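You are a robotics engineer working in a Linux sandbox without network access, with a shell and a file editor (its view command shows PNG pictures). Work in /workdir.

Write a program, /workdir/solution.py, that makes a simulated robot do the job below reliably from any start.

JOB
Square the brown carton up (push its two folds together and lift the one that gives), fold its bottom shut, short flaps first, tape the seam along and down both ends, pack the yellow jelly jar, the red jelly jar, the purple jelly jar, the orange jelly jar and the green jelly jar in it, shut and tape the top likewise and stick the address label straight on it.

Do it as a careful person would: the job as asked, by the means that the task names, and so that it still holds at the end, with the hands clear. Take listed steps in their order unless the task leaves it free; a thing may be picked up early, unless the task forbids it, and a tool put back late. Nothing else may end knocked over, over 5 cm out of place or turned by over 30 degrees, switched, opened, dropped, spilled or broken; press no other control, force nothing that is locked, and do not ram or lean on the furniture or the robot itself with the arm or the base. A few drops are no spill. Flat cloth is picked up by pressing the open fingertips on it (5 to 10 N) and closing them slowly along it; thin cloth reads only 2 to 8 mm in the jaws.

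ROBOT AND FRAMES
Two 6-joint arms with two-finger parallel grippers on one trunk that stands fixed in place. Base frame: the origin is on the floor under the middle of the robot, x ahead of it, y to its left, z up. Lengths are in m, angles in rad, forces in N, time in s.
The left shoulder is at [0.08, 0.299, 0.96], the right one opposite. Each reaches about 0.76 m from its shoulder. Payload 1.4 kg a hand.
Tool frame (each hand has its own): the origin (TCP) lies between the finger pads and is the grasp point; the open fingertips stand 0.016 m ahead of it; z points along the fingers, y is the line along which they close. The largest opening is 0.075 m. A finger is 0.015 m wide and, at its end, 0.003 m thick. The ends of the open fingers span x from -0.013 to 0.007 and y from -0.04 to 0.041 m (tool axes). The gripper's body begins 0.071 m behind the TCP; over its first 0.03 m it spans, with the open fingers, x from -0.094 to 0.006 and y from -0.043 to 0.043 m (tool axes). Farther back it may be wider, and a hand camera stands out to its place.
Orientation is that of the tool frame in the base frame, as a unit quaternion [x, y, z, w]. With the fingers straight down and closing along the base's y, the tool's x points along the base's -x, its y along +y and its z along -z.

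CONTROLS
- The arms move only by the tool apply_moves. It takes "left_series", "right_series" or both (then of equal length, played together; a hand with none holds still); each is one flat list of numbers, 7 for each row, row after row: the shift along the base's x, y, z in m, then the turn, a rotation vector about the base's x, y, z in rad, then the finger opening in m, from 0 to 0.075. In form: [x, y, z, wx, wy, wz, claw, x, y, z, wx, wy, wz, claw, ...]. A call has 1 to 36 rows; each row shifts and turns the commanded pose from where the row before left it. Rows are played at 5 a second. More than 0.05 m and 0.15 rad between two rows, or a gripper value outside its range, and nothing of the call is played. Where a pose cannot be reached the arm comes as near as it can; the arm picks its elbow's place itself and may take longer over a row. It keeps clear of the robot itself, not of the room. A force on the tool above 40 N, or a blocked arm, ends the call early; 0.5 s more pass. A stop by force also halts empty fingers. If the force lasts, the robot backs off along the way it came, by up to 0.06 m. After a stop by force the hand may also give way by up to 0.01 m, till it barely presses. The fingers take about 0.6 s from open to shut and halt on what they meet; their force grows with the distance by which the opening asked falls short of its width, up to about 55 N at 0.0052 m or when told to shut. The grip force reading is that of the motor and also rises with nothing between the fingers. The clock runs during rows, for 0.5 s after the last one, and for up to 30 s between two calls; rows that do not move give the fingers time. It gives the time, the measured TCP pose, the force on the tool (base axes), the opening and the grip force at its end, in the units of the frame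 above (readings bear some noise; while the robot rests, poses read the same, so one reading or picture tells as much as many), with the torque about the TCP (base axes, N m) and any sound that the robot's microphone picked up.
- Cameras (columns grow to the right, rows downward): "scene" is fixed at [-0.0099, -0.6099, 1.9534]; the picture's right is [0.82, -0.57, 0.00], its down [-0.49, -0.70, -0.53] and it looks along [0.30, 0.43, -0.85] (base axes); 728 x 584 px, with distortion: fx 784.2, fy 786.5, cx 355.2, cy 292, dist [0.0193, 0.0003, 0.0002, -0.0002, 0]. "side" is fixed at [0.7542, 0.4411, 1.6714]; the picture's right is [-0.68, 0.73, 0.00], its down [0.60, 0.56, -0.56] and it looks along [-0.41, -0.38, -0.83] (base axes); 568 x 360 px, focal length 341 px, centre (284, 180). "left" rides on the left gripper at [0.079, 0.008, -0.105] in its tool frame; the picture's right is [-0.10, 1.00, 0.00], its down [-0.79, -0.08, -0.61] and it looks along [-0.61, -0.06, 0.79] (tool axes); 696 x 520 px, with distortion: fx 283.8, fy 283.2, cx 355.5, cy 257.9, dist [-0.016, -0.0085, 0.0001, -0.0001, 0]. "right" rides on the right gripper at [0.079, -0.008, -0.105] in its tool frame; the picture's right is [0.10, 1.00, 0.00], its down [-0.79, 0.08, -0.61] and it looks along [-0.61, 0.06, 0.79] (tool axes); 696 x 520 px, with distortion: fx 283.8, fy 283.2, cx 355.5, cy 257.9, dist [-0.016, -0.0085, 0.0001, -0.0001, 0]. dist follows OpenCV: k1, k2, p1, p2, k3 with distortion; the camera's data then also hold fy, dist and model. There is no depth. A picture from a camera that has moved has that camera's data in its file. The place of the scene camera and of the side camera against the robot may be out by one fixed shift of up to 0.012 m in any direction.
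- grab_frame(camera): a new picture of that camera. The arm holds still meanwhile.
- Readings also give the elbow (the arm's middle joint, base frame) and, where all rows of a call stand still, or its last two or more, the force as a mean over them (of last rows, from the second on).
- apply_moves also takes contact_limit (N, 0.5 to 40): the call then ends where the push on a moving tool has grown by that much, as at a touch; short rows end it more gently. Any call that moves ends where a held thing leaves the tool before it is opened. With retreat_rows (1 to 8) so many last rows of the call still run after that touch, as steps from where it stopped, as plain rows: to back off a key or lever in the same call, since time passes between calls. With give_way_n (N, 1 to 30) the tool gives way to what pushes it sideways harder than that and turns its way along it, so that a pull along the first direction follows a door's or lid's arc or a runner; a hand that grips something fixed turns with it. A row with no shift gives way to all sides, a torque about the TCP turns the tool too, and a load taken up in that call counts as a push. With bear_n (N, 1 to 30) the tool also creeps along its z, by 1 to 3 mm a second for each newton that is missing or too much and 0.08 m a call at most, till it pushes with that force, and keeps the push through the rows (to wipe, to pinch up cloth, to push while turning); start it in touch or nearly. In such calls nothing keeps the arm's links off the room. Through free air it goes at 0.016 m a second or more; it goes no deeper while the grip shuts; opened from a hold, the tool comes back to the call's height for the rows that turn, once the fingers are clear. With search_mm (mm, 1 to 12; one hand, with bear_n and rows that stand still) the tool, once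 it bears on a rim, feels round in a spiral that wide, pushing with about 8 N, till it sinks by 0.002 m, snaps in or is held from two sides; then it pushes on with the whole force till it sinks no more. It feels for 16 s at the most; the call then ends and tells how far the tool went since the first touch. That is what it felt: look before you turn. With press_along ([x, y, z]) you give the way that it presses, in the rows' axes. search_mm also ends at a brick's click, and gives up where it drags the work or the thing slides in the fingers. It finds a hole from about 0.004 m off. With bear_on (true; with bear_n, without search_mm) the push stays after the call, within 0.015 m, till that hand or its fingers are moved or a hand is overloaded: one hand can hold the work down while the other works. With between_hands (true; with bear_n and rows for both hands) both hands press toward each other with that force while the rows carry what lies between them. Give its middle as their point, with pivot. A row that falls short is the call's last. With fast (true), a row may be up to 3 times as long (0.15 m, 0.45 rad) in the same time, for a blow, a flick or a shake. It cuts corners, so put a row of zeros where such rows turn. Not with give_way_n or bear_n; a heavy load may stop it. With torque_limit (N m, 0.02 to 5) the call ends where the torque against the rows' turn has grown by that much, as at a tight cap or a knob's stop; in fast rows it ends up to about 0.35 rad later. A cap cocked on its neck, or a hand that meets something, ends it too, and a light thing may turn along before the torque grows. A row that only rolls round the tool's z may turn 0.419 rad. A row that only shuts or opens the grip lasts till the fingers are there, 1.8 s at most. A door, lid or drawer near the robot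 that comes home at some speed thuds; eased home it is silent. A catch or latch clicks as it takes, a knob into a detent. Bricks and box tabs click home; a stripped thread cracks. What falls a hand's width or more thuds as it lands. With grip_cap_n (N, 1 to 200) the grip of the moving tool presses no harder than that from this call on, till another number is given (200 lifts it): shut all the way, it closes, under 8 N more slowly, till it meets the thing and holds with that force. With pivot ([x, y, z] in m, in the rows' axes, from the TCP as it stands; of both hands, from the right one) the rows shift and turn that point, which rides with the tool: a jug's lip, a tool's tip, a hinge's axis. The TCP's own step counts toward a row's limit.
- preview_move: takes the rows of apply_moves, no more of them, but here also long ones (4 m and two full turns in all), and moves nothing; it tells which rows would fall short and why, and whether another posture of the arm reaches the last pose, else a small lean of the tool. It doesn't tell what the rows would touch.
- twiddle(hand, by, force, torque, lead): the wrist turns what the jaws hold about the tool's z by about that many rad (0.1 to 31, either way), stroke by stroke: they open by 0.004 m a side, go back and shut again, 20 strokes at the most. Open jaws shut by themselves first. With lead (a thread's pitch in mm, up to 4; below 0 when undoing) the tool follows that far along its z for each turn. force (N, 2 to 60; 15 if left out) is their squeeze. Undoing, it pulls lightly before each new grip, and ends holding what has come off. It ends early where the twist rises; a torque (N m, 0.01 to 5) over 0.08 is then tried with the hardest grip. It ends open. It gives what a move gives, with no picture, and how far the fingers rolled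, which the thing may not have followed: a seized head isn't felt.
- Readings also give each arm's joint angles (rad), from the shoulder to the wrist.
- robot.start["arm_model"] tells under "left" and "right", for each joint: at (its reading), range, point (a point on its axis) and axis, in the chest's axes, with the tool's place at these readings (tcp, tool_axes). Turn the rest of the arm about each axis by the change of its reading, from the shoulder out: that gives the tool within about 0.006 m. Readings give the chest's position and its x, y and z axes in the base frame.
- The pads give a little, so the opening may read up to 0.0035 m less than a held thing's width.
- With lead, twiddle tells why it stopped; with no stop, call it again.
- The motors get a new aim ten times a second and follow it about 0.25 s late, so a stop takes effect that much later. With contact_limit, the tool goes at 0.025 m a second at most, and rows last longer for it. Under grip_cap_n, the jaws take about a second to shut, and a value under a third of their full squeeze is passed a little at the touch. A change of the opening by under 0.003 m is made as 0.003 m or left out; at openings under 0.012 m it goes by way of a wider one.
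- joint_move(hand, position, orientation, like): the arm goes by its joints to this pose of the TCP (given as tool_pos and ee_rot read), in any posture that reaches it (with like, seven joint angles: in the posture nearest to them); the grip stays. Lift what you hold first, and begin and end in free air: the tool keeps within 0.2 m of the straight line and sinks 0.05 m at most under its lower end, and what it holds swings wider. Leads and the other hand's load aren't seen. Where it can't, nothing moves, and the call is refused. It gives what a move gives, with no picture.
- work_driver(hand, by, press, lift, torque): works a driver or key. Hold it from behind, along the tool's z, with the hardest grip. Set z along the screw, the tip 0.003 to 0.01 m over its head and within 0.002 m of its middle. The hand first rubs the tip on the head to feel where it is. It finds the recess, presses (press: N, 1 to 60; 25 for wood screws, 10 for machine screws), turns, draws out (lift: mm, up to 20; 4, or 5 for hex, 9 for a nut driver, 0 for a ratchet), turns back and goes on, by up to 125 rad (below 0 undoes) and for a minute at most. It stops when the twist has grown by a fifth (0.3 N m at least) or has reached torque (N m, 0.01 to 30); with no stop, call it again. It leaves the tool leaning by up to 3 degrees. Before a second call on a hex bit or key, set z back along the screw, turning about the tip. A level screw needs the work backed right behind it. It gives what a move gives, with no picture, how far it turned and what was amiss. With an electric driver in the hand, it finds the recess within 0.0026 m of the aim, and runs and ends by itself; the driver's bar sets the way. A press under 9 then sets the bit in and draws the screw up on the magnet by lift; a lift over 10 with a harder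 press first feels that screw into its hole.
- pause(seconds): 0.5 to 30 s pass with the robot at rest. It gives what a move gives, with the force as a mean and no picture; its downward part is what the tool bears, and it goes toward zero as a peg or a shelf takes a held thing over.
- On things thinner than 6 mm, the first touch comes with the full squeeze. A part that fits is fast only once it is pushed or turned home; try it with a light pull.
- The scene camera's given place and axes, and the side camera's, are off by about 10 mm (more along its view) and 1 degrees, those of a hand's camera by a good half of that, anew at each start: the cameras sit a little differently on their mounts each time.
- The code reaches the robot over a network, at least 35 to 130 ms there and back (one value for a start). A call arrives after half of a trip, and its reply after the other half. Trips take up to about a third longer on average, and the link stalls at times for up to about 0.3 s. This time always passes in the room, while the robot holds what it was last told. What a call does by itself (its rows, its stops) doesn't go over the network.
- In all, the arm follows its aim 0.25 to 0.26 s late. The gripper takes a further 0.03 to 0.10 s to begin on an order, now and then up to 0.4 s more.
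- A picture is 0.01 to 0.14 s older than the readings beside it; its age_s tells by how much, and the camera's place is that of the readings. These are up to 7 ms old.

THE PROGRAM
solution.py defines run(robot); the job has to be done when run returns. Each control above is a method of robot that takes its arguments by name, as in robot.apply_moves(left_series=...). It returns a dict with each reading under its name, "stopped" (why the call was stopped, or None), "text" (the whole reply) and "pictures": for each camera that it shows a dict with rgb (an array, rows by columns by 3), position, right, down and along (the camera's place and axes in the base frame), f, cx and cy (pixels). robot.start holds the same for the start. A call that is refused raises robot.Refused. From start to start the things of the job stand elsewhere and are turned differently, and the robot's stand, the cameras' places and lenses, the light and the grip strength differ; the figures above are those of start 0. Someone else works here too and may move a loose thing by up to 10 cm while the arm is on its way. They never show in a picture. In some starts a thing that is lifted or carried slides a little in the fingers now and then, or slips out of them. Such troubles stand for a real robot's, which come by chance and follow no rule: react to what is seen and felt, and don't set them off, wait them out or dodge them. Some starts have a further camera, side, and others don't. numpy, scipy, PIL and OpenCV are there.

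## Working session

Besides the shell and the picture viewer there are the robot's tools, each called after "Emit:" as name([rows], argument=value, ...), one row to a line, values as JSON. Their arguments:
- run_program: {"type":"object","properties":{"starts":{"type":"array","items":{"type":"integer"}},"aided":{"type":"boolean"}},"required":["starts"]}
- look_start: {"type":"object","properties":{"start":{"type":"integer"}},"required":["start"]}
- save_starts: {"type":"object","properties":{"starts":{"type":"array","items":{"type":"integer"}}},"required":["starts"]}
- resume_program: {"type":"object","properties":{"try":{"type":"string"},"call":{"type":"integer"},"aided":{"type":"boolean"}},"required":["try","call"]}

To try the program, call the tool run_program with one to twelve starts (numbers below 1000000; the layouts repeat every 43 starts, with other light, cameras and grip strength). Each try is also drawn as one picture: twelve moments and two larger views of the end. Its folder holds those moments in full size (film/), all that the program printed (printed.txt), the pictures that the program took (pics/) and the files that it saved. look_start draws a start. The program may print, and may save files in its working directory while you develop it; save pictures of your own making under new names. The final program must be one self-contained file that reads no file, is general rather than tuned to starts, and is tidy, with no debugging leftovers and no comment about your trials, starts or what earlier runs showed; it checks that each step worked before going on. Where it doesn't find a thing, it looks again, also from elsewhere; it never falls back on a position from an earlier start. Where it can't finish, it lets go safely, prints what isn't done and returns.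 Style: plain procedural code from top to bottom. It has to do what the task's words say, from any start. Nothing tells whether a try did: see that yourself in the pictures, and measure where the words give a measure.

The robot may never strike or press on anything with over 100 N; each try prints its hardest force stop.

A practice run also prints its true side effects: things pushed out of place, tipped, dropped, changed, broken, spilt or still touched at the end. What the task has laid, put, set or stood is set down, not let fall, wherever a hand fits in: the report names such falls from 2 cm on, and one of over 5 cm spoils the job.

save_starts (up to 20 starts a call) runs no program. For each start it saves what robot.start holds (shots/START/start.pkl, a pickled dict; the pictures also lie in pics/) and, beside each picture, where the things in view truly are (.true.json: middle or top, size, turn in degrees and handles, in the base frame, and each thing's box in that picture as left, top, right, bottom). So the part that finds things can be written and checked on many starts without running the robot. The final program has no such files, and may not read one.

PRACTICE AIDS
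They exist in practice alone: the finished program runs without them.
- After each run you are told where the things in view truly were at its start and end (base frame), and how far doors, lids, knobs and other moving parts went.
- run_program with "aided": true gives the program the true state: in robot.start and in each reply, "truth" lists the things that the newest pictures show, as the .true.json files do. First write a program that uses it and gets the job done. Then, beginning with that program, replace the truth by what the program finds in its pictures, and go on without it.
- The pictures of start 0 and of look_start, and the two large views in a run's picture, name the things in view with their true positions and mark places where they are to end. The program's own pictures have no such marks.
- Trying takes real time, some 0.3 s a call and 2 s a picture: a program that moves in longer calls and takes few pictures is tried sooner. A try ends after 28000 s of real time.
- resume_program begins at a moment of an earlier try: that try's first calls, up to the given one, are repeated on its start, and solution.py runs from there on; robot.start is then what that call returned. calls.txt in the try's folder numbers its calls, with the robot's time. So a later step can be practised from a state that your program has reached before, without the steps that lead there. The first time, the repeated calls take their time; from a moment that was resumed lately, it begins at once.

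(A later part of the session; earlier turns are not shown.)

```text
truly, at the end (base frame, m): brown carton middle [0.512, -0.118, 0.792], turned -159.0 degrees; jelly jar middle [0.546, -0.008, 0.78], turned -41.0 degrees; brown carton inside top [0.484, -0.047, 0.748], turned -159.0 degrees; jelly jar middle [0.411, -0.07, 0.78], turned -1.0 degrees; jelly jar middle [0.48, -0.036, 0.776], turned 8.0 degrees; jelly jar middle [0.466, -0.105, 0.779], turned 90.0 degrees; jelly jar middle [0.54, -0.072, 0.78], turned 59.0 degrees; address label middle [0.47, -0.024, 0.845], turned -70.0 degrees; brown carton right top flap middle [0.413, -0.073, 0.839], turned to 89.9 degrees (shut 90.0, open 0.0); brown carton right wall middle [0.378, -0.087, 0.792], turned to 88.2 degrees (shut 90.0, open 0.0); brown carton front top flap middle [0.498, -0.083, 0.843], turned to 90.2 degrees (shut 90.0, open 0.0); red tape gun middle [0.505, -0.276, 0.769], turned -5.0 degrees; brown carton back wall middle [0.453, 0.024, 0.792], turned to 91.8 degrees (shut 90.0, open 0.0); brown carton back top flap middle [0.466, -0.012, 0.843], turned to 90.2 degrees (shut 90.0, open 0.0); label feeder middle [0.613, 0.248, 0.777], turned -95.0 degrees; brown carton front bottom flap middle [0.498, -0.083, 0.742], turned to 90.0 degrees (shut 90.0, open 0.0)
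truly, parts that move: brown carton right bottom flap turns from 90 (shut) to 0 (open) degrees: -0 at the start, -0.1 to 94 on the way, 89.7 at the end; brown carton left bottom flap turns from 90 (shut) to 0 (open) degrees: 0 at the start, -0.1 to 94.3 on the way, 89.7 at the end; brown carton left wall turns from 90 (shut) to 0 (open) degrees: 2 at the start, 2 to 89.1 on the way, 88.2 at the end; brown carton left top flap turns from 90 (shut) to 0 (open) degrees: 0 at the start, -1.6 to 103.8 on the way, 89.9 at the end; brown carton front bottom flap turns from 90 (shut) to 0 (open) degrees: 0 at the start, -11.9 to 90.3 on the way, 90 at the end; brown carton front top flap turns from 90 (shut) to 0 (open) degrees: 0 at the start, -16.3 to 90.3 on the way, 90.2 at the end; brown carton back bottom flap turns from 90 (shut) to 0 (open) degrees: 0 at the start, -12.9 to 90.3 on the way, 90 at the end; brown carton back wall turns from 90 (shut) to 0 (open) degrees: 178 at the start, 90.9 to 178 on the way, 91.8 at the end
square carton: no free way for the left arm
shut and tape: a flap did not fold
shut and tape: the far flap is jammed
shut and tape: the far flap is jammed

start 373: the program ran to its end; ended at 1409 s after 959 calls; force stops 0; side effects: none; picture: runs/139_start373/film.png
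truly, at the start (base frame, m): brown carton middle [0.531, -0.134, 0.742], turned -101.0 degrees; jelly jar middle [0.426, 0.252, 0.772], turned -111.0 degrees; brown carton inside top [0.487, -0.125, 0.818], turned -101.0 degrees; jelly jar middle [0.39, 0.053, 0.772], turned -41.0 degrees; jelly jar middle [0.397, 0.387, 0.772], turned 24.0 degrees; jelly jar middle [0.411, -0.617, 0.772], turned -58.0 degrees; jelly jar middle [0.526, -0.633, 0.772], turned -31.0 degrees; address label middle [0.562, 0.119, 0.815], turned -66.0 degrees; brown carton back bottom flap middle [0.415, -0.264, 0.751], turned to 0.0 degrees (shut 90.0, open 0.0); gift tag box middle [0.62, 0.385, 0.755], turned -82.0 degrees; brown carton right wall middle [0.496, -0.315, 0.744], turned to 2.0 degrees (shut 90.0, open 0.0); brown carton back wall middle [0.502, -0.281, 0.751], turned to 178.0 degrees (shut 90.0, open 0.0)
truly, at the end (base frame, m): brown carton middle [0.513, -0.186, 0.792], turned -161.0 degrees; brown carton inside top [0.488, -0.113, 0.748], turned -161.0 degrees; jelly jar middle [0.407, -0.127, 0.78], turned 96.0 degrees; jelly jar middle [0.483, -0.098, 0.776], turned -151.0 degrees; jelly jar middle [0.465, -0.167, 0.779], turned 8.0 degrees; jelly jar middle [0.54, -0.141, 0.78], turned 9.0 degrees; address label middle [0.478, -0.095, 0.846], turned -73.0 degrees; brown carton right top flap middle [0.416, -0.136, 0.839], turned to 89.9 degrees (shut 90.0, open 0.0); brown carton right wall middle [0.38, -0.149, 0.792], turned to 88.1 degrees (shut 90.0, open 0.0); brown carton front top flap middle [0.501, -0.15, 0.843], turned to 90.2 degrees (shut 90.0, open 0.0); brown carton back top flap middle [0.472, -0.078, 0.843], turned to 90.2 degrees (shut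 90.0, open 0.0); brown carton back wall middle [0.459, -0.042, 0.792], turned to 91.9 degrees (shut 90.0, open 0.0); brown carton front bottom flap middle [0.501, -0.15, 0.742], turned to 90.0 degrees (shut 90.0, open 0.0); brown carton left top flap middle [0.556, -0.091, 0.839], turned to 89.9 degrees (shut 90.0, open 0.0); brown carton back bottom flap middle [0.472, -0.078, 0.742], turned to 90.0 degrees (shut 90.0, open 0.0); brown carton left bottom flap middle [0.556, -0.091, 0.745], turned to 89.7 degrees (shut 90.0, open 0.0)
truly, parts that move: brown carton back bottom flap turns from 90 (shut) to 0 (open) degrees: 0 at the start, -12.9 to 90.3 on the way, 90 at the end; brown carton right wall turns from 90 (shut) to 0 (open) degrees: 2 at the start, 2 to 92.4 on the way, 88.1 at the end; brown carton back wall turns from 90 (shut) to 0 (open) degrees: 178 at the start, 72.1 to 178 on the way, 91.9 at the end; brown carton back top flap turns from 90 (shut) to 0 (open) degrees: 0 at the start, -7 to 90.3 on the way, 90.2 at the end; brown carton front bottom flap turns from 90 (shut) to 0 (open) degrees: 0 at the start, -9.5 to 90.3 on the way, 90 at the end; brown carton left bottom flap turns from 90 (shut) to 0 (open) degrees: 0 at the start, 0 to 99.1 on the way, 89.7 at the end; brown carton right bottom flap turns from 90 (shut) to 0 (open) degrees: -0 at the start, -0.7 to 105.1 on the way, 89.7 at the end; brown carton left wall turns from 90 (shut) to 0 (open) degrees: 2 at the start, 2 to 107.9 on the way, 88.1 at the end

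start 376: the program ran to its end; ended at 1252 s after 851 calls; force stops 0; side effects: none; picture: runs/139_start376/film.png
truly, at the start (base frame, m): brown carton middle [0.432, 0.056, 0.742], turned -68.0 degrees; jelly jar middle [0.43, 0.285, 0.772], turned -72.0 degrees; brown carton inside top [0.39, 0.039, 0.818], turned -68.0 degrees; jelly jar middle [0.404, 0.444, 0.772], turned 50.0 degrees; jelly jar middle [0.412, 0.53, 0.772], turned -27.0 degrees; jelly jar middle [0.482, -0.46, 0.772], turned 65.0 degrees; jelly jar middle [0.401, -0.42, 0.772], turned -105.0 degrees; address label middle [0.584, 0.335, 0.815], turned -98.0 degrees; brown carton right bottom flap middle [0.422, -0.147, 0.744], turned to -0.0 degrees (shut 90.0, open 0.0); brown carton back bottom flap middle [0.405, -0.116, 0.751], turned to 0.0 degrees (shut 90.0, open 0.0); red tape gun middle [0.591, -0.276, 0.769], turned 11.0 degrees; parcel twine middle [0.66, -0.44, 0.778], turned -90.0 degrees; brown carton right wall middle [0.501, -0.116, 0.744], turned to 2.0 degrees (shut 90.0, open 0.0); brown carton back wall middle [0.488, -0.083, 0.751], turned to 178.0 degrees (shut 90.0, open 0.0)
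truly, at the end (base frame, m): brown carton middle [0.509, -0.12, 0.792], turned -160.0 degrees; brown carton inside top [0.483, -0.048, 0.748], turned -160.0 degrees; jelly jar middle [0.401, -0.067, 0.78], turned 65.0 degrees; jelly jar middle [0.478, -0.035, 0.776], turned 139.0 degrees; jelly jar middle [0.458, -0.103, 0.78], turned 125.0 degrees; jelly jar middle [0.524, -0.078, 0.779], turned 24.0 degrees; address label middle [0.469, -0.027, 0.845], turned -71.0 degrees; brown carton right top flap middle [0.411, -0.073, 0.839], turned to 89.9 degrees (shut 90.0, open 0.0); brown carton right wall middle [0.376, -0.087, 0.792], turned to 88.2 degrees (shut 90.0, open 0.0); brown carton front top flap middle [0.496, -0.084, 0.843], turned to 90.2 degrees (shut 90.0, open 0.0); brown carton back wall middle [0.453, 0.023, 0.792], turned to 91.8 degrees (shut 90.0, open 0.0); brown carton back top flap middle [0.466, -0.013, 0.843], turned to 90.2 degrees (shut 90.0, open 0.0); label feeder middle [0.61, 0.331, 0.777], turned -98.0 degrees; brown carton front bottom flap middle [0.496, -0.084, 0.742], turned to 90.0 degrees (shut 90.0, open 0.0); brown carton back bottom flap middle [0.466, -0.013, 0.742], turned to 90.0 degrees (shut 90.0, open 0.0); brown carton left top flap middle [0.551, -0.025, 0.839], turned to 89.9 degrees (shut 90.0, open 0.0)
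truly, parts that move: brown carton right bottom flap turns from 90 (shut) to 0 (open) degrees: -0 at the start, -0.1 to 104.6 on the way, 89.7 at the end; brown carton back bottom flap turns from 90 (shut) to 0 (open) degrees: 0 at the start, -13.3 to 90.3 on the way, 90 at the end; brown carton right wall turns from 90 (shut) to 0 (open) degrees: 2 at the start, 2 to 112.5 on the way, 88.2 at the end; brown carton back wall turns from 90 (shut) to 0 (open) degrees: 178 at the start, 67.5 to 178 on the way, 91.8 at the end; brown carton left wall turns from 90 (shut) to 0 (open) degrees: 2 at the start, 2 to 112.5 on the way, 88.2 at the end; brown carton left top flap turns from 90 (shut) to 0 (open) degrees: 0 at the start, -0.7 to 108.5 on the way, 89.9 at the end; brown carton left bottom flap turns from 90 (shut) to 0 (open) degrees: 0 at the start, -0.1 to 105.9 on the way, 89.7 at the end; brown carton front top flap turns from 90 (shut) to 0 (open) degrees: 0 at the start, -21.1 to 90.3 on the way, 90.2 at the end

start 377: the program ran to its end; ended at 1307 s after 892 calls; force stops 0; side effects: none; picture: runs/139_start377/film.png
truly, at the start (base frame, m): brown carton middle [0.495, 0.035, 0.742], turned -90.0 degrees; jelly jar middle [0.475, 0.199, 0.772], turned -62.0 degrees; brown carton inside top [0.45, 0.035, 0.818], turned -90.0 degrees; jelly jar middle [0.49, 0.288, 0.772], turned 64.0 degrees; jelly jar middle [0.432, 0.436, 0.772], turned 33.0 degrees; jelly jar middle [0.415, -0.455, 0.772], turned -102.0 degrees; jelly jar middle [0.446, -0.557, 0.772], turned -29.0 degrees; address label middle [0.59, 0.255, 0.815], turned -90.0 degrees; red tape gun middle [0.539, -0.353, 0.769], turned 5.0 degrees; brown carton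 right bottom flap middle [0.41, -0.15, 0.744], turned to -0.0 degrees (shut 90.0, open 0.0); brown carton back bottom flap middle [0.406, -0.115, 0.751], turned to 0.0 degrees (shut 90.0, open 0.0); gift tag box middle [0.62, 0.485, 0.755], turned -82.0 degrees; brown carton right wall middle [0.495, -0.15, 0.744], turned to 2.0 degrees (shut 90.0, open 0.0); parcel twine middle [0.66, -0.54, 0.778], turned -90.0 degrees
truly, at the end (base frame, m): brown carton middle [0.528, -0.12, 0.792], turned -158.0 degrees; jelly jar middle [0.561, -0.009, 0.78], turned 39.0 degrees; brown carton inside top [0.499, -0.049, 0.748], turned -158.0 degrees; jelly jar middle [0.423, -0.065, 0.78], turned -16.0 degrees; jelly jar middle [0.492, -0.034, 0.776], turned -145.0 degrees; jelly jar middle [0.484, -0.101, 0.779], turned 25.0 degrees; jelly jar middle [0.552, -0.075, 0.78], turned 58.0 degrees; address label middle [0.484, -0.027, 0.845], turned -68.0 degrees; brown carton right top flap middle [0.427, -0.077, 0.839], turned to 89.9 degrees (shut 90.0, open 0.0); brown carton right wall middle [0.392, -0.093, 0.792], turned to 87.4 degrees (shut 90.0, open 0.0); brown carton front top flap middle [0.514, -0.085, 0.843], turned to 89.8 degrees (shut 90.0, open 0.0); brown carton back top flap middle [0.478, -0.016, 0.843], turned to 90.2 degrees (shut 90.0, open 0.0); red tape gun middle [0.537, -0.354, 0.769], turned 5.0 degrees; brown carton back wall middle [0.464, 0.019, 0.792], turned to 92.6 degrees (shut 90.0, open 0.0); brown carton front bottom flap middle [0.514, -0.085, 0.742], turned to 90.0 degrees (shut 90.0, open 0.0); label feeder middle [0.616, 0.255, 0.777], turned -90.0 degrees
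truly, parts that move: brown carton right bottom flap turns from 90 (shut) to 0 (open) degrees: -0 at the start, -0.1 to 106 on the way, 89.7 at the end; brown carton back bottom flap turns from 90 (shut) to 0 (open) degrees: 0 at the start, -13.7 to 90.3 on the way, 90 at the end; brown carton right wall turns from 90 (shut) to 0 (open) degrees: 2 at the start, 2 to 88.7 on the way, 87.4 at the end; brown carton back wall turns from 90 (shut) to 0 (open) degrees: 178 at the start, 70.1 to 178 on the way, 92.6 at the end; brown carton right top flap turns from 90 (shut) to 0 (open) degrees: -0 at the start, -0 to 109.5 on the way, 89.9 at the end; brown carton left bottom flap turns from 90 (shut) to 0 (open) degrees: 0 at the start, 0 to 98.9 on the way, 89.7 at the end; brown carton front bottom flap turns from 90 (shut) to 0 (open) degrees: 0 at the start, -10 to 90.3 on the way, 90 at the end; brown carton left wall turns from 90 (shut) to 0 (open) degrees: 2 at the start, 2 to 109.9 on the way, 87.4 at the end

start 378: the program ran to its end; ended at 375 s after 226 calls; force stops 0; side effects: none; picture: runs/139_start378/film.png
truly, at the start (base frame, m): brown carton middle [0.4, 0.048, 0.743], turned -109.0 degrees; jelly jar middle [0.625, 0.21, 0.772], turned -7.0 degrees; brown carton inside top [0.357, 0.062, 0.82], turned -109.0 degrees; jelly jar middle [0.356, 0.357, 0.772], turned 75.0 degrees; jelly jar middle [0.371, 0.535, 0.772], turned 155.0 degrees; jelly jar middle [0.406, -0.455, 0.772], turned -54.0 degrees; jelly jar middle [0.4, -0.371, 0.772], turned -110.0 degrees; address label middle [0.58, 0.36, 0.815], turned -96.0 degrees; red tape gun middle [0.485, -0.212, 0.769], turned 11.0 degrees; brown carton right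 top flap middle [0.421, -0.155, 0.745], turned to 0.3 degrees (shut 90.0, open 0.0); brown carton right wall middle [0.341, -0.127, 0.744], turned to 2.0 degrees (shut 90.0, open 0.0); parcel twine middle [0.61, -0.44, 0.778], turned -90.0 degrees; brown carton right bottom flap middle [0.26, -0.1, 0.744], turned to -0.0 degrees (shut 90.0, open 0.0); brown carton back top flap middle [0.436, -0.123, 0.751], turned to 0.2 degrees (shut 90.0, open 0.0); brown carton back wall middle [0.352, -0.094, 0.751], turned to 178.0 degrees (shut 90.0, open 0.0); gift tag box middle [0.57, 0.585, 0.755], turned -82.0 degrees
truly, at the end (base frame, m): brown carton middle [0.337, 0.05, 0.859], turned -116.0 degrees; jelly jar middle [0.629, 0.211, 0.773], turned -12.0 degrees; brown carton inside top [0.389, 0.025, 0.927], turned -116.0 degrees; jelly jar middle [0.356, 0.357, 0.772], turned 75.0 degrees; jelly jar middle [0.371, 0.535, 0.772], turned 155.0 degrees; jelly jar middle [0.406, -0.455, 0.772], turned -54.0 degrees; jelly jar middle [0.4, -0.371, 0.772], turned -110.0 degrees; address label middle [0.58, 0.36, 0.815], turned -96.0 degrees; brown carton right bottom flap middle [0.324, -0.077, 0.965], turned to -0.8 degrees (shut 90.0, open 0.0); brown carton front bottom flap middle [0.308, 0.064, 0.942], turned to -4.3 degrees (shut 90.0, open 0.0); brown carton left bottom flap middle [0.411, 0.095, 0.949], turned to 55.1 degrees (shut 90.0, open 0.0); brown carton right wall middle [0.35, -0.089, 0.885], turned to 84.2 degrees (shut 90.0, open 0.0); brown carton left wall middle [0.448, 0.112, 0.885], turned to 84.2 degrees (shut 90.0, open 0.0); brown carton right top flap middle [0.376, -0.101, 0.805], turned to 1.4 degrees (shut 90.0, open 0.0); brown carton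 back bottom flap middle [0.437, -0.015, 0.995], turned to -5.4 degrees (shut 90.0, open 0.0); brown carton back wall middle [0.46, -0.027, 0.911], turned to 95.8 degrees (shut 90.0, open 0.0)
truly, parts that move: brown carton right top flap turns from 90 (shut) to 0 (open) degrees: 0.3 at the start, 0.3 to 1.4 on the way, 1.4 at the end; brown carton right wall turns from 90 (shut) to 0 (open) degrees: 2 at the start, 2 to 87.4 on the way, 84.2 at the end; brown carton right bottom flap turns from 90 (shut) to 0 (open) degrees: -0 at the start, -0.9 to 3.8 on the way, -0.8 at the end; brown carton back top flap turns from 90 (shut) to 0 (open) degrees: 0.2 at the start, -6.7 to 0.2 on the way, -1.3 at the end; brown carton back wall turns from 90 (shut) to 0 (open) degrees: 178 at the start, 70.7 to 178 on the way, 95.8 at the end; brown carton left bottom flap turns from 90 (shut) to 0 (open) degrees: 0 at the start, 0 to 107.9 on the way, 55.1 at the end; brown carton left wall turns from 90 (shut) to 0 (open) degrees: 2 at the start, 2 to 109.3 on the way, 84.2 at the end; brown carton front bottom flap turns from 90 (shut) to 0 (open) degrees: 0 at the start, -8.2 to 0.5 on the way, -4.3 at the end
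shut and tape: the carton is not to be seen
shut and tape: the carton is not to be seen
shut and tape: the carton is not to be seen
shut and tape: the carton is not to be seen
shut and tape: the carton is not to be seen
shut and tape: the carton is not to be seen
shut and tape: the carton is not to be seen

start 379: the program ran to its end; ended at 1525 s after 1002 calls; force stops 0; side effects: none; picture: runs/139_start379/film.png
truly, at the start (base frame, m): brown carton middle [0.439, -0.116, 0.742], turned -90.0 degrees; jelly jar middle [0.68, 0.044, 0.772], turned 154.0 degrees; brown carton inside top [0.394, -0.116, 0.818], turned -90.0 degrees; jelly jar middle [0.456, 0.096, 0.772], turned -66.0 degrees; jelly jar middle [0.407, 0.291, 0.772], turned 63.0 degrees; jelly jar middle [0.486, -0.624, 0.772], turned -18.0 degrees; jelly jar middle [0.564, -0.642, 0.772], turned 17.0 degrees; address label middle [0.608, 0.156, 0.815], turned -92.0 degrees; brown carton right bottom flap middle [0.353, -0.3, 0.744], turned to -0.0 degrees (shut 90.0, open 0.0); brown carton back bottom flap middle [0.349, -0.265, 0.751], turned to 0.0 degrees (shut 90.0, open 0.0); brown carton right wall middle [0.438, -0.301, 0.744], turned to 2.0 degrees (shut 90.0, open 0.0); brown carton back wall middle [0.438, -0.266, 0.751], turned to 178.0 degrees (shut 90.0, open 0.0); gift tag box middle [0.62, 0.385, 0.755], turned -82.0 degrees; red tape gun middle [0.54, -0.474, 0.769], turned 4.0 degrees; brown carton back top flap middle [0.527, -0.266, 0.751], turned to 0.0 degrees (shut 90.0, open 0.0)
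truly, at the end (base frame, m): brown carton middle [0.533, -0.115, 0.792], turned -157.0 degrees; jelly jar middle [0.484, -0.099, 0.779], turned 166.0 degrees; brown carton inside top [0.504, -0.044, 0.748], turned -157.0 degrees; jelly jar middle [0.568, -0.002, 0.78], turned 105.0 degrees; jelly jar middle [0.558, -0.067, 0.78], turned -127.0 degrees; jelly jar middle [0.49, -0.006, 0.776], turned -63.0 degrees; address label middle [0.49, -0.021, 0.845], turned -69.0 degrees; brown carton right top flap middle [0.433, -0.073, 0.839], turned to 89.9 degrees (shut 90.0, open 0.0); brown carton right wall middle [0.398, -0.088, 0.792], turned to 88.1 degrees (shut 90.0, open 0.0); brown carton front top flap middle [0.519, -0.08, 0.843], turned to 89.9 degrees (shut 90.0, open 0.0); brown carton back top flap middle [0.485, -0.011, 0.843], turned to 90.2 degrees (shut 90.0, open 0.0); brown carton back wall middle [0.47, 0.025, 0.792], turned to 91.9 degrees (shut 90.0, open 0.0); brown carton front bottom flap middle [0.519, -0.08, 0.742], turned to 90.0 degrees (shut 90.0, open 0.0); red tape gun middle [0.538, -0.476, 0.769], turned 6.0 degrees; brown carton left top flap middle [0.57, -0.018, 0.839], turned to 89.9 degrees (shut 90.0, open 0.0); brown carton back bottom flap middle [0.485, -0.011, 0.742], turned to 90.0 degrees (shut 90.0, open 0.0)
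truly, parts that move: brown carton right bottom flap turns from 90 (shut) to 0 (open) degrees: -0 at the start, -0.1 to 100.4 on the way, 89.7 at the end; brown carton back bottom flap turns from 90 (shut) to 0 (open) degrees: 0 at the start, -12.5 to 90.3 on the way, 90 at the end; brown carton right wall turns from 90 (shut) to 0 (open) degrees: 2 at the start, 2 to 95.8 on the way, 88.1 at the end; brown carton back wall turns from 90 (shut) to 0 (open) degrees: 178 at the start, 69.7 to 178 on the way, 91.9 at the end; brown carton back top flap turns from 90 (shut) to 0 (open) degrees: 0 at the start, -9.1 to 90.3 on the way, 90.2 at the end; brown carton front bottom flap turns from 90 (shut) to 0 (open) degrees: 0 at the start, -10.3 to 90.3 on the way, 90 at the end; brown carton left bottom flap turns from 90 (shut) to 0 (open) degrees: 0 at the start, 0 to 105.3 on the way, 89.7 at the end; brown carton left wall turns from 90 (shut) to 0 (open) degrees: 2 at the start, 2 to 110.3 on the way, 88.1 at the end
```

```bash
cd /workdir && cat logs.sh && grep -n -E "STEP|TROUBLE" runs/139_start350/log.txt runs/139_start378/log.txt runs/139_start367/log.txt runs/139_start320/log.txt | cut -c1-220
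```

```text
#!/bin/bash
# logs of all tries of the newest run (or run $1)
P=${1:-$(ls runs | sort -V | tail -1 | cut -d_ -f1)}
for R in $(ls -d /workdir/runs/${P}_* | sort -V); do echo "== $(basename $R)"; grep -v '^/' $R/log.txt | grep -E "${G:-.}" | cut -c1-${W:-200} | tail -${N:-40}; done
runs/139_start350/log.txt:2:0: STEP 0 finding the things 0 0
runs/139_start350/log.txt:5:40: STEP 1 squaring the carton up 66 206
runs/139_start350/log.txt:24:108: STEP 2 shutting and taping the bottom 158 318
runs/139_start350/log.txt:83:346: STEP 3 turning the carton over 521 880
runs/139_start350/log.txt:91:383: STEP 4 packing the yellow jar 585 949
runs/139_start350/log.txt:103:422: STEP 5 packing the red jar 628 995
runs/139_start350/log.txt:113:451: STEP 6 packing the purple jar 668 1038
runs/139_start350/log.txt:123:484: STEP 7 packing the orange jar 708 1078
runs/139_start350/log.txt:133:521: STEP 8 packing the green jar 754 1126
runs/139_start350/log.txt:143:551: STEP 9 shutting and taping the top 796 1170
runs/139_start350/log.txt:173:697: TROUBLE shut and tape: a move was stopped (stopped in row 5 (right hand): the held thing left the tool; the commanded pose is now the measured one) play:216 < play:61 < move_both:220 < 
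runs/139_start350/log.txt:178:757: TROUBLE shut and tape: the tape gun is not to be seen seek:51 < see_thing:69 < approach:89 < take_gun:52 < put_gun_back:70 < shut_and_tape:115 < persist:63
runs/139_start350/log.txt:182:810: TROUBLE shut and tape: the tape gun is not to be seen seek:51 < approach:86 < take_gun:52 < put_gun_back:70 < shut_and_tape:115 < persist:63
runs/139_start350/log.txt:186:863: TROUBLE shut and tape: the tape gun is not to be seen seek:51 < approach:86 < take_gun:52 < put_gun_back:70 < shut_and_tape:115 < persist:63
runs/139_start350/log.txt:190:916: TROUBLE shut and tape: the tape gun is not to be seen seek:51 < approach:86 < take_gun:52 < put_gun_back:70 < shut_and_tape:115 < persist:63
runs/139_start350/log.txt:199:989: TROUBLE shut and tape: the tape gun is not to be seen seek:51 < approach:86 < take_gun:52 < tape_right_half:225 < shut_and_tape:117 < persist:63
runs/139_start350/log.txt:208:1064: TROUBLE shut and tape: the tape gun is not to be seen seek:51 < approach:86 < take_gun:52 < tape_right_half:225 < shut_and_tape:117 < persist:63
runs/139_start378/log.txt:2:0: STEP 0 finding the things 0 0
runs/139_start378/log.txt:5:40: STEP 1 squaring the carton up 72 225
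runs/139_start378/log.txt:27:109: STEP 2 shutting and taping the bottom 183 375
runs/139_start378/log.txt:36:141: TROUBLE shut and tape: the carton is not to be seen see_carton:75 < change_holding_hand:167 < fold_short_flaps:90 < fold_shut:101 < shut_and_tape:116 < persist:63
runs/139_start378/log.txt:40:155: TROUBLE shut and tape: the carton is not to be seen see_carton:75 < see_carton_anew:51 < persist:62
runs/139_start378/log.txt:44:168: TROUBLE shut and tape: the carton is not to be seen see_carton:75 < see_carton_anew:51 < persist:62
runs/139_start378/log.txt:48:181: TROUBLE shut and tape: the carton is not to be seen see_carton:75 < see_carton_anew:51 < persist:62
runs/139_start378/log.txt:52:194: TROUBLE shut and tape: the carton is not to be seen see_carton:75 < see_carton_anew:51 < persist:62
runs/139_start378/log.txt:56:207: TROUBLE shut and tape: the carton is not to be seen see_carton:75 < see_carton_anew:51 < persist:62
runs/139_start378/log.txt:60:220: TROUBLE shut and tape: the carton is not to be seen see_carton:75 < see_carton_anew:51 < persist:62
runs/139_start367/log.txt:2:0: STEP 0 finding the things 0 0
runs/139_start367/log.txt:5:40: STEP 1 squaring the carton up 68 185
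runs/139_start367/log.txt:33:88: TROUBLE square carton: no free way for the left arm route:98 < travel:107 < open_carton:136 < open_up:167 < square_carton:75 < persist:63
runs/139_start367/log.txt:101:283: STEP 2 shutting and taping the bottom 422 706
runs/139_start367/log.txt:102:290: TROUBLE shut and tape: a flap did not fold fold:64 < bend_left_flap:149 < fold_short_flaps:88 < fold_shut:101 < shut_and_tape:116 < persist:63
runs/139_start367/log.txt:164:552: STEP 3 turning the carton over 846 1343
runs/139_start367/log.txt:172:593: STEP 4 packing the yellow jar 921 1424
runs/139_start367/log.txt:182:629: STEP 5 packing the red jar 978 1482
runs/139_start367/log.txt:192:661: STEP 6 packing the purple jar 1027 1536
runs/139_start367/log.txt:202:696: STEP 7 packing the orange jar 1071 1584
runs/139_start367/log.txt:212:723: STEP 8 packing the green jar 1110 1625
runs/139_start367/log.txt:222:756: STEP 9 shutting and taping the top 1156 1674
runs/139_start367/log.txt:240:843: TROUBLE shut and tape: the far flap is jammed turn_far_flap:258 < bend_long_flaps:271 < fold_shut:105 < shut_and_tape:116 < persist:63
runs/139_start367/log.txt:259:941: TROUBLE shut and tape: the far flap is jammed turn_far_flap:258 < bend_long_flaps:271 < fold_shut:105 < shut_and_tape:116 < persist:63
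runs/139_start367/log.txt:322:1204: STEP 10 sticking the label on 1800 2782
runs/139_start320/log.txt:2:0: STEP 0 finding the things 0 0
runs/139_start320/log.txt:5:40: STEP 1 squaring the carton up 68 214
runs/139_start320/log.txt:39:159: STEP 2 shutting and taping the bottom 236 412
runs/139_start320/log.txt:102:403: STEP 3 turning the carton over 600 984
runs/139_start320/log.txt:110:439: STEP 4 packing the yellow jar 665 1052
runs/139_start320/log.txt:120:473: STEP 5 packing the red jar 710 1101
runs/139_start320/log.txt:132:513: STEP 6 packing the purple jar 757 1147
runs/139_start320/log.txt:142:540: STEP 7 packing the orange jar 791 1185
runs/139_start320/log.txt:152:570: STEP 8 packing the green jar 834 1228
runs/139_start320/log.txt:159:586: TROUBLE pack jar: a move was stopped (stopped in row 5 (right hand): the held thing left the tool; the commanded pose is now the measured one) play:216 < play:61 < move_both:220 < move:
runs/139_start320/log.txt:167:611: TROUBLE pack jar: a move was stopped (stopped in row 5 (right hand): the held thing left the tool; the commanded pose is now the measured one) play:216 < play:61 < move_both:220 < move:
runs/139_start320/log.txt:180:664: STEP 9 shutting and taping the top 943 1333
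runs/139_start320/log.txt:245:920: TROUBLE shut and tape: a move was stopped (stopped in row 24 (right hand): the held thing left the tool; the commanded pose is now the measured one) play:216 < play:61 < move_both:220 <
runs/139_start320/log.txt:255:965: STEP 10 sticking the label on 1384 2070
```

View /workdir/runs/139_start350/film.png

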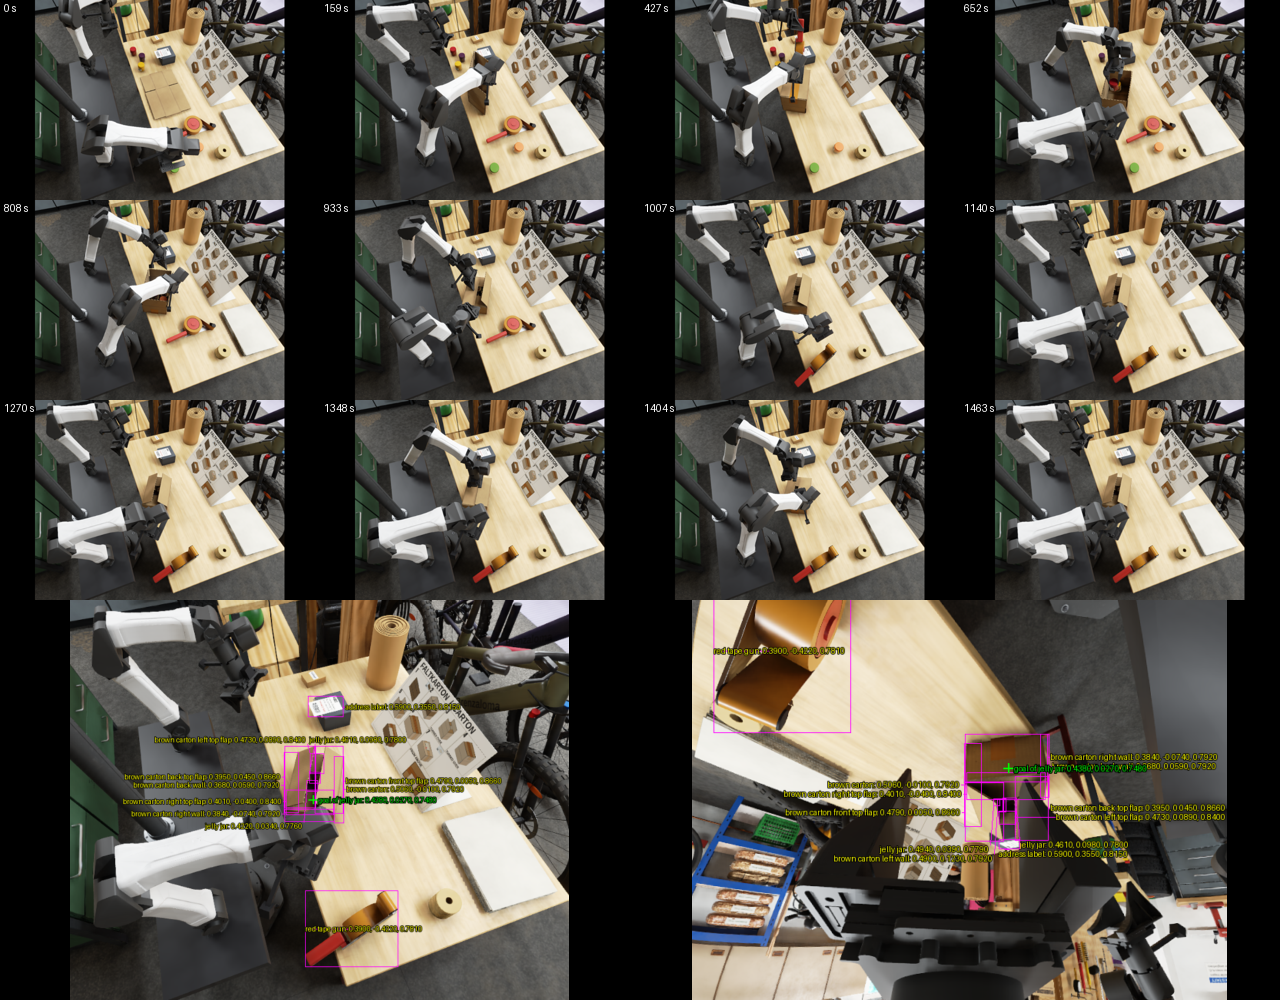

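View /workdir/runs/139_start378/film.png

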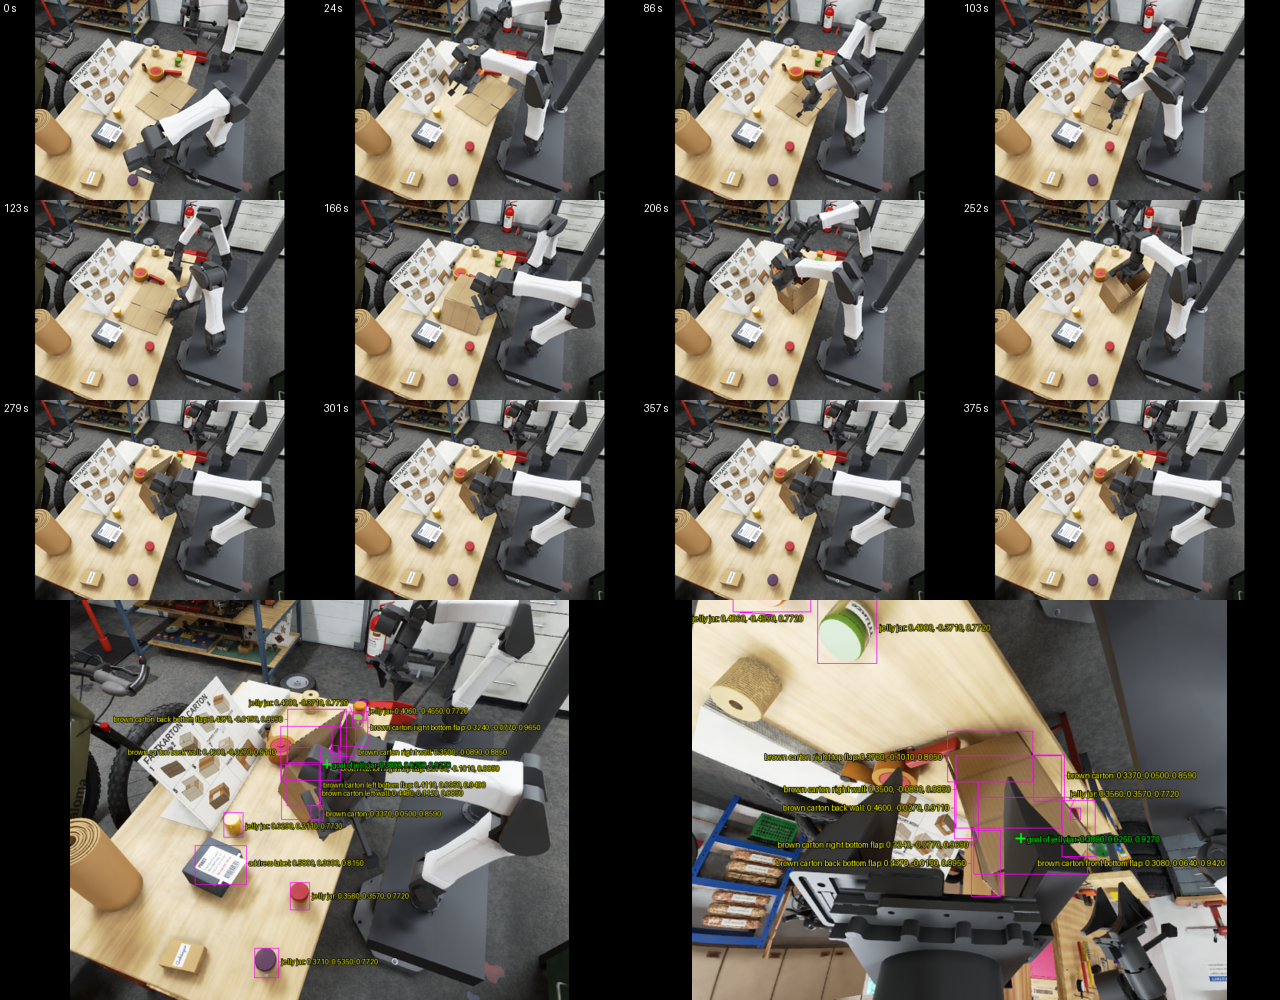

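```bash
cd /workdir && sed -n 1,40p runs/139_start378/log.txt | cut -c1-260; echo; sed -n 160,182p runs/139_start350/log.txt | cut -c1-260
```

```text
/workdir/runs/139_start378 a3d5588b
0: STEP 0 finding the things 0 0
40: survey 0.64 0.93 0.92 0.87 1.14 1.08 0.71 0.58 0.77 [0 0 0 0 0 2] [0 0 0 0 0 2]
40: t2m resid [2. 1. 1. 1. 2. 2.]
40: STEP 1 squaring the carton up 72 225
40: slide [ 0.1 0.1 16.5] 0.8
40: way 0.015 0.009
46: see 0.73 (0.323,-0.005) t0 y-109 s2 [0 0 0 0] | err[0 0 1] y0.0 s0 t1 rw2
48: leg [-4. 3.] [-1. 1.] [(3.0), (8.0)]
49: leg [-4. 2.] [-2. 1.] [(2.0), (6.0)]
50: leg [-2. 1.] [ 2. -0.] [(4.0), (6.0)]
51: leg [-1. -2.] [-3. -1.] [(1.0), (3.0)]
52: leg [-3. 0.] [3. 1.] [(3.0), (5.0)]
61: see 0.76 (0.406,0.077) t-2 y-94 s2 [0 0 0 0] | err[0 -1 2] y-0.6 s0 t0 rw2
61: slide [0. 0. 0.] 0.89
67: see 0.71 (0.408,0.077) t-1 y-94 s2 [0 0 0 0] | err[-1 0 0] y-0.4 s0 t0
72: lip 13.73173062963029 [-70.1 90.3 5.5]
77: see 0.70 (0.409,0.077) t-1 y-94 s2 [0 0 0 0] | err[-1 0 1] y-0.2 s0 t0
82: fold [ -63.7 -114.1 95.1] [-0.9 -5.3 1.7] rb4
83: fold [-63. 52.6 143.4] [-3. -3.6 1.1] rb3
91: see 0.67 (0.413,0.099) t0 y-94 s46 [-1 0 0 -2] | err[0 1 0] y0.2 s1 t0 rw45
91: see 0.38 (0.407,0.083) t-0 y-95 s2 [3 0 1 1] | err[16 -51 4] y-0.5 s-43 t0 rw45
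95: see 0.73 (0.412,0.100) t1 y-94 s45 [-4 -1 0 -2] | err[-2 2 1] y0.3 s0 t0 rw45
95: place 0.4565181182813247 0.05865714829012849 -118
98: swing 0.033828380695777566
109: see 0.43 (0.462,0.050) t0 y-119 s55 [-1 -2 -3 -6] | err[-4 -3 -6] y0.5 s0 t83 bb-3 rw55
109: STEP 2 shutting and taping the bottom 183 375
117: fold 0 [-69.5 47.3 -0.3] bt-7 lb108
123: see 0.40 (0.426,0.027) t0 y-116 s87 [ 47 -2 -4 -10] | err[-8 -3 -10] y1.0 s-1 t85 bt-6 lb55 rw87
126: see 0.40 (0.426,0.027) t-0 y-116 s87 [ 47 1 -4 -14] | err[-8 -2 -10] y1.0 s-1 t85 bt-6 lb55 rw87
126: see 0.28 (0.373,0.039) t-0 y-119 s93 [28 11 2 2] | err[10 18 -72] y-1.6 s6 t85 bt-6 lb55 rw87
131: far [ 0.879 -0.719 0.104] 2.6
138: see 0.29 (0.424,0.020) t0 y-117 s82 [50 0 -7 -5] | err[-5 -6 -10] y1.4 s-3 t81 bb-6 fb-4 lb55 rw84
141: see 0.32 (0.423,0.022) t-0 y-117 s81 [64 -1 -8 -8] | err[-6 -7 -10] y0.8 s-3 t81 bb-6 fb-4 lb55 rw84
141: see 0.29 (0.399,0.031) t3 y-124 s93 [ 8 -15 9 -1] | err[ 3 21 -95] y-5.7 s9 t81 bb-6 fb-4 lb55 rw84
141: TROUBLE shut and tape: the carton is not to be seen see_carton:75 < change_holding_hand:167 < fold_short_flaps:90 < fold_shut:101 < shut_and_tape:116 < persist:63
152: see 0.31 (0.408,0.001) t0 y-119 s81 [ 58 -13 5 14] | err[4 13 8] y-3.3 s-4 t70 bb-5 fb-4 lb55 rw84
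155: see 0.32 (0.405,0.006) t0 y-117 s79 [ 53 -12 16 40] | err[1 8 8] y-0.8 s-5 t70 bb-5 fb-4 lb55 rw84
155: see 0.33 (0.367,0.055) t2 y-132 s95 [ 2 9 48 15] | err[-32 38 -73] y-15.9 s11 t70 bb-5 fb-4 lb55 rw84
155: TROUBLE shut and tape: the carton is not to be seen see_carton:75 < see_carton_anew:51 < persist:62

637: far [-0.438 0.741 0. ] 2.7
638: far [-0.4 1.3 0. ] 2.7
645: far [-0.6 -1.4 -0.2] 2.9
653: fold 2 [ 1.7 -19.6 1.4] bb90 bt90 ft43 lt90 rt90 rw88
660: see 0.56 (0.422,0.024) t-0 y-117 s91 [90 90 89 30] | err[1 -1 3] y0.9 s-1 t90 bb90 bt90 ft31 lt90 rt90 rw88
668: fold 3 [69.8 16. 5.5] bb90 bt90 ft90 lt90 rb90 rt90 rw88
674: see 0.52 (0.421,0.024) t-0 y-118 s91 [90 90 54 92] | err[1 -1 3] y0.1 s-1 t90 bt53 fb90 ft90 lt90 rb90 rt90 rw88
681: fold 2 [-61.6 -1.5 2.4] bt90 ft90 lt90 rb90 rt90 rw88
687: see 0.57 (0.423,0.025) t0 y-117 s91 [90 90 90 92] | err[-1 -1 3] y0.8 s-1 t90 bt90 ft85 lb90 lt90 rt90 rw88
691: tape gun 0.89 0.73
691: thing tape gun h[0 -3 1]r[-1 -2 1]
#697 apply_moves stopped in row 5 (right hand): the held thing left the tool; the commanded pose is now the measured one
#697 [985] travel R[0.466 -0.359 0.956] e[0 0 0] r0 F[0 1 -1] o0 g34 STOP stopped in row 5 (right hand): the held thing left the tool; the commanded pose
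697: TROUBLE shut and tape: a move was stopped (stopped in row 5 (right hand): the held thing left the tool; the commanded pose is now the measured one) play:216 < play:61 < move_both:220 < move:228 < travel:110 < hover:167 < tape_right_half:227 < shut_and_tap
710: see 0.67 (0.423,0.025) t-0 y-118 s91 [86 90 55 51] | err[0 0 3] y-0.2 s-1 t90 bt53 ft52 lt88 rt88 rw88
713: see 0.67 (0.423,0.025) t-0 y-118 s90 [86 86 55 51] | err[0 0 3] y-0.2 s-1 t90 bt53 ft52 lt88 rt88 rw88
717: tape gun 0.13 0.35
757: tape gun 0.26 0.39
757: TROUBLE shut and tape: the tape gun is not to be seen seek:51 < see_thing:69 < approach:89 < take_gun:52 < put_gun_back:70 < shut_and_tape:115 < persist:63
767: see 0.64 (0.423,0.025) t-0 y-118 s90 [87 92 56 51] | err[0 0 3] y-0.3 s-1 t90 bt53 ft52 lt88 rt88 rw88
770: see 0.64 (0.423,0.024) t-0 y-118 s90 [86 86 56 51] | err[0 0 3] y-0.3 s-2 t90 bt53 ft52 lt88 rt88 rw88
810: tape gun 0.25 0.39
810: TROUBLE shut and tape: the tape gun is not to be seen seek:51 < approach:86 < take_gun:52 < put_gun_back:70 < shut_and_tape:115 < persist:63
```

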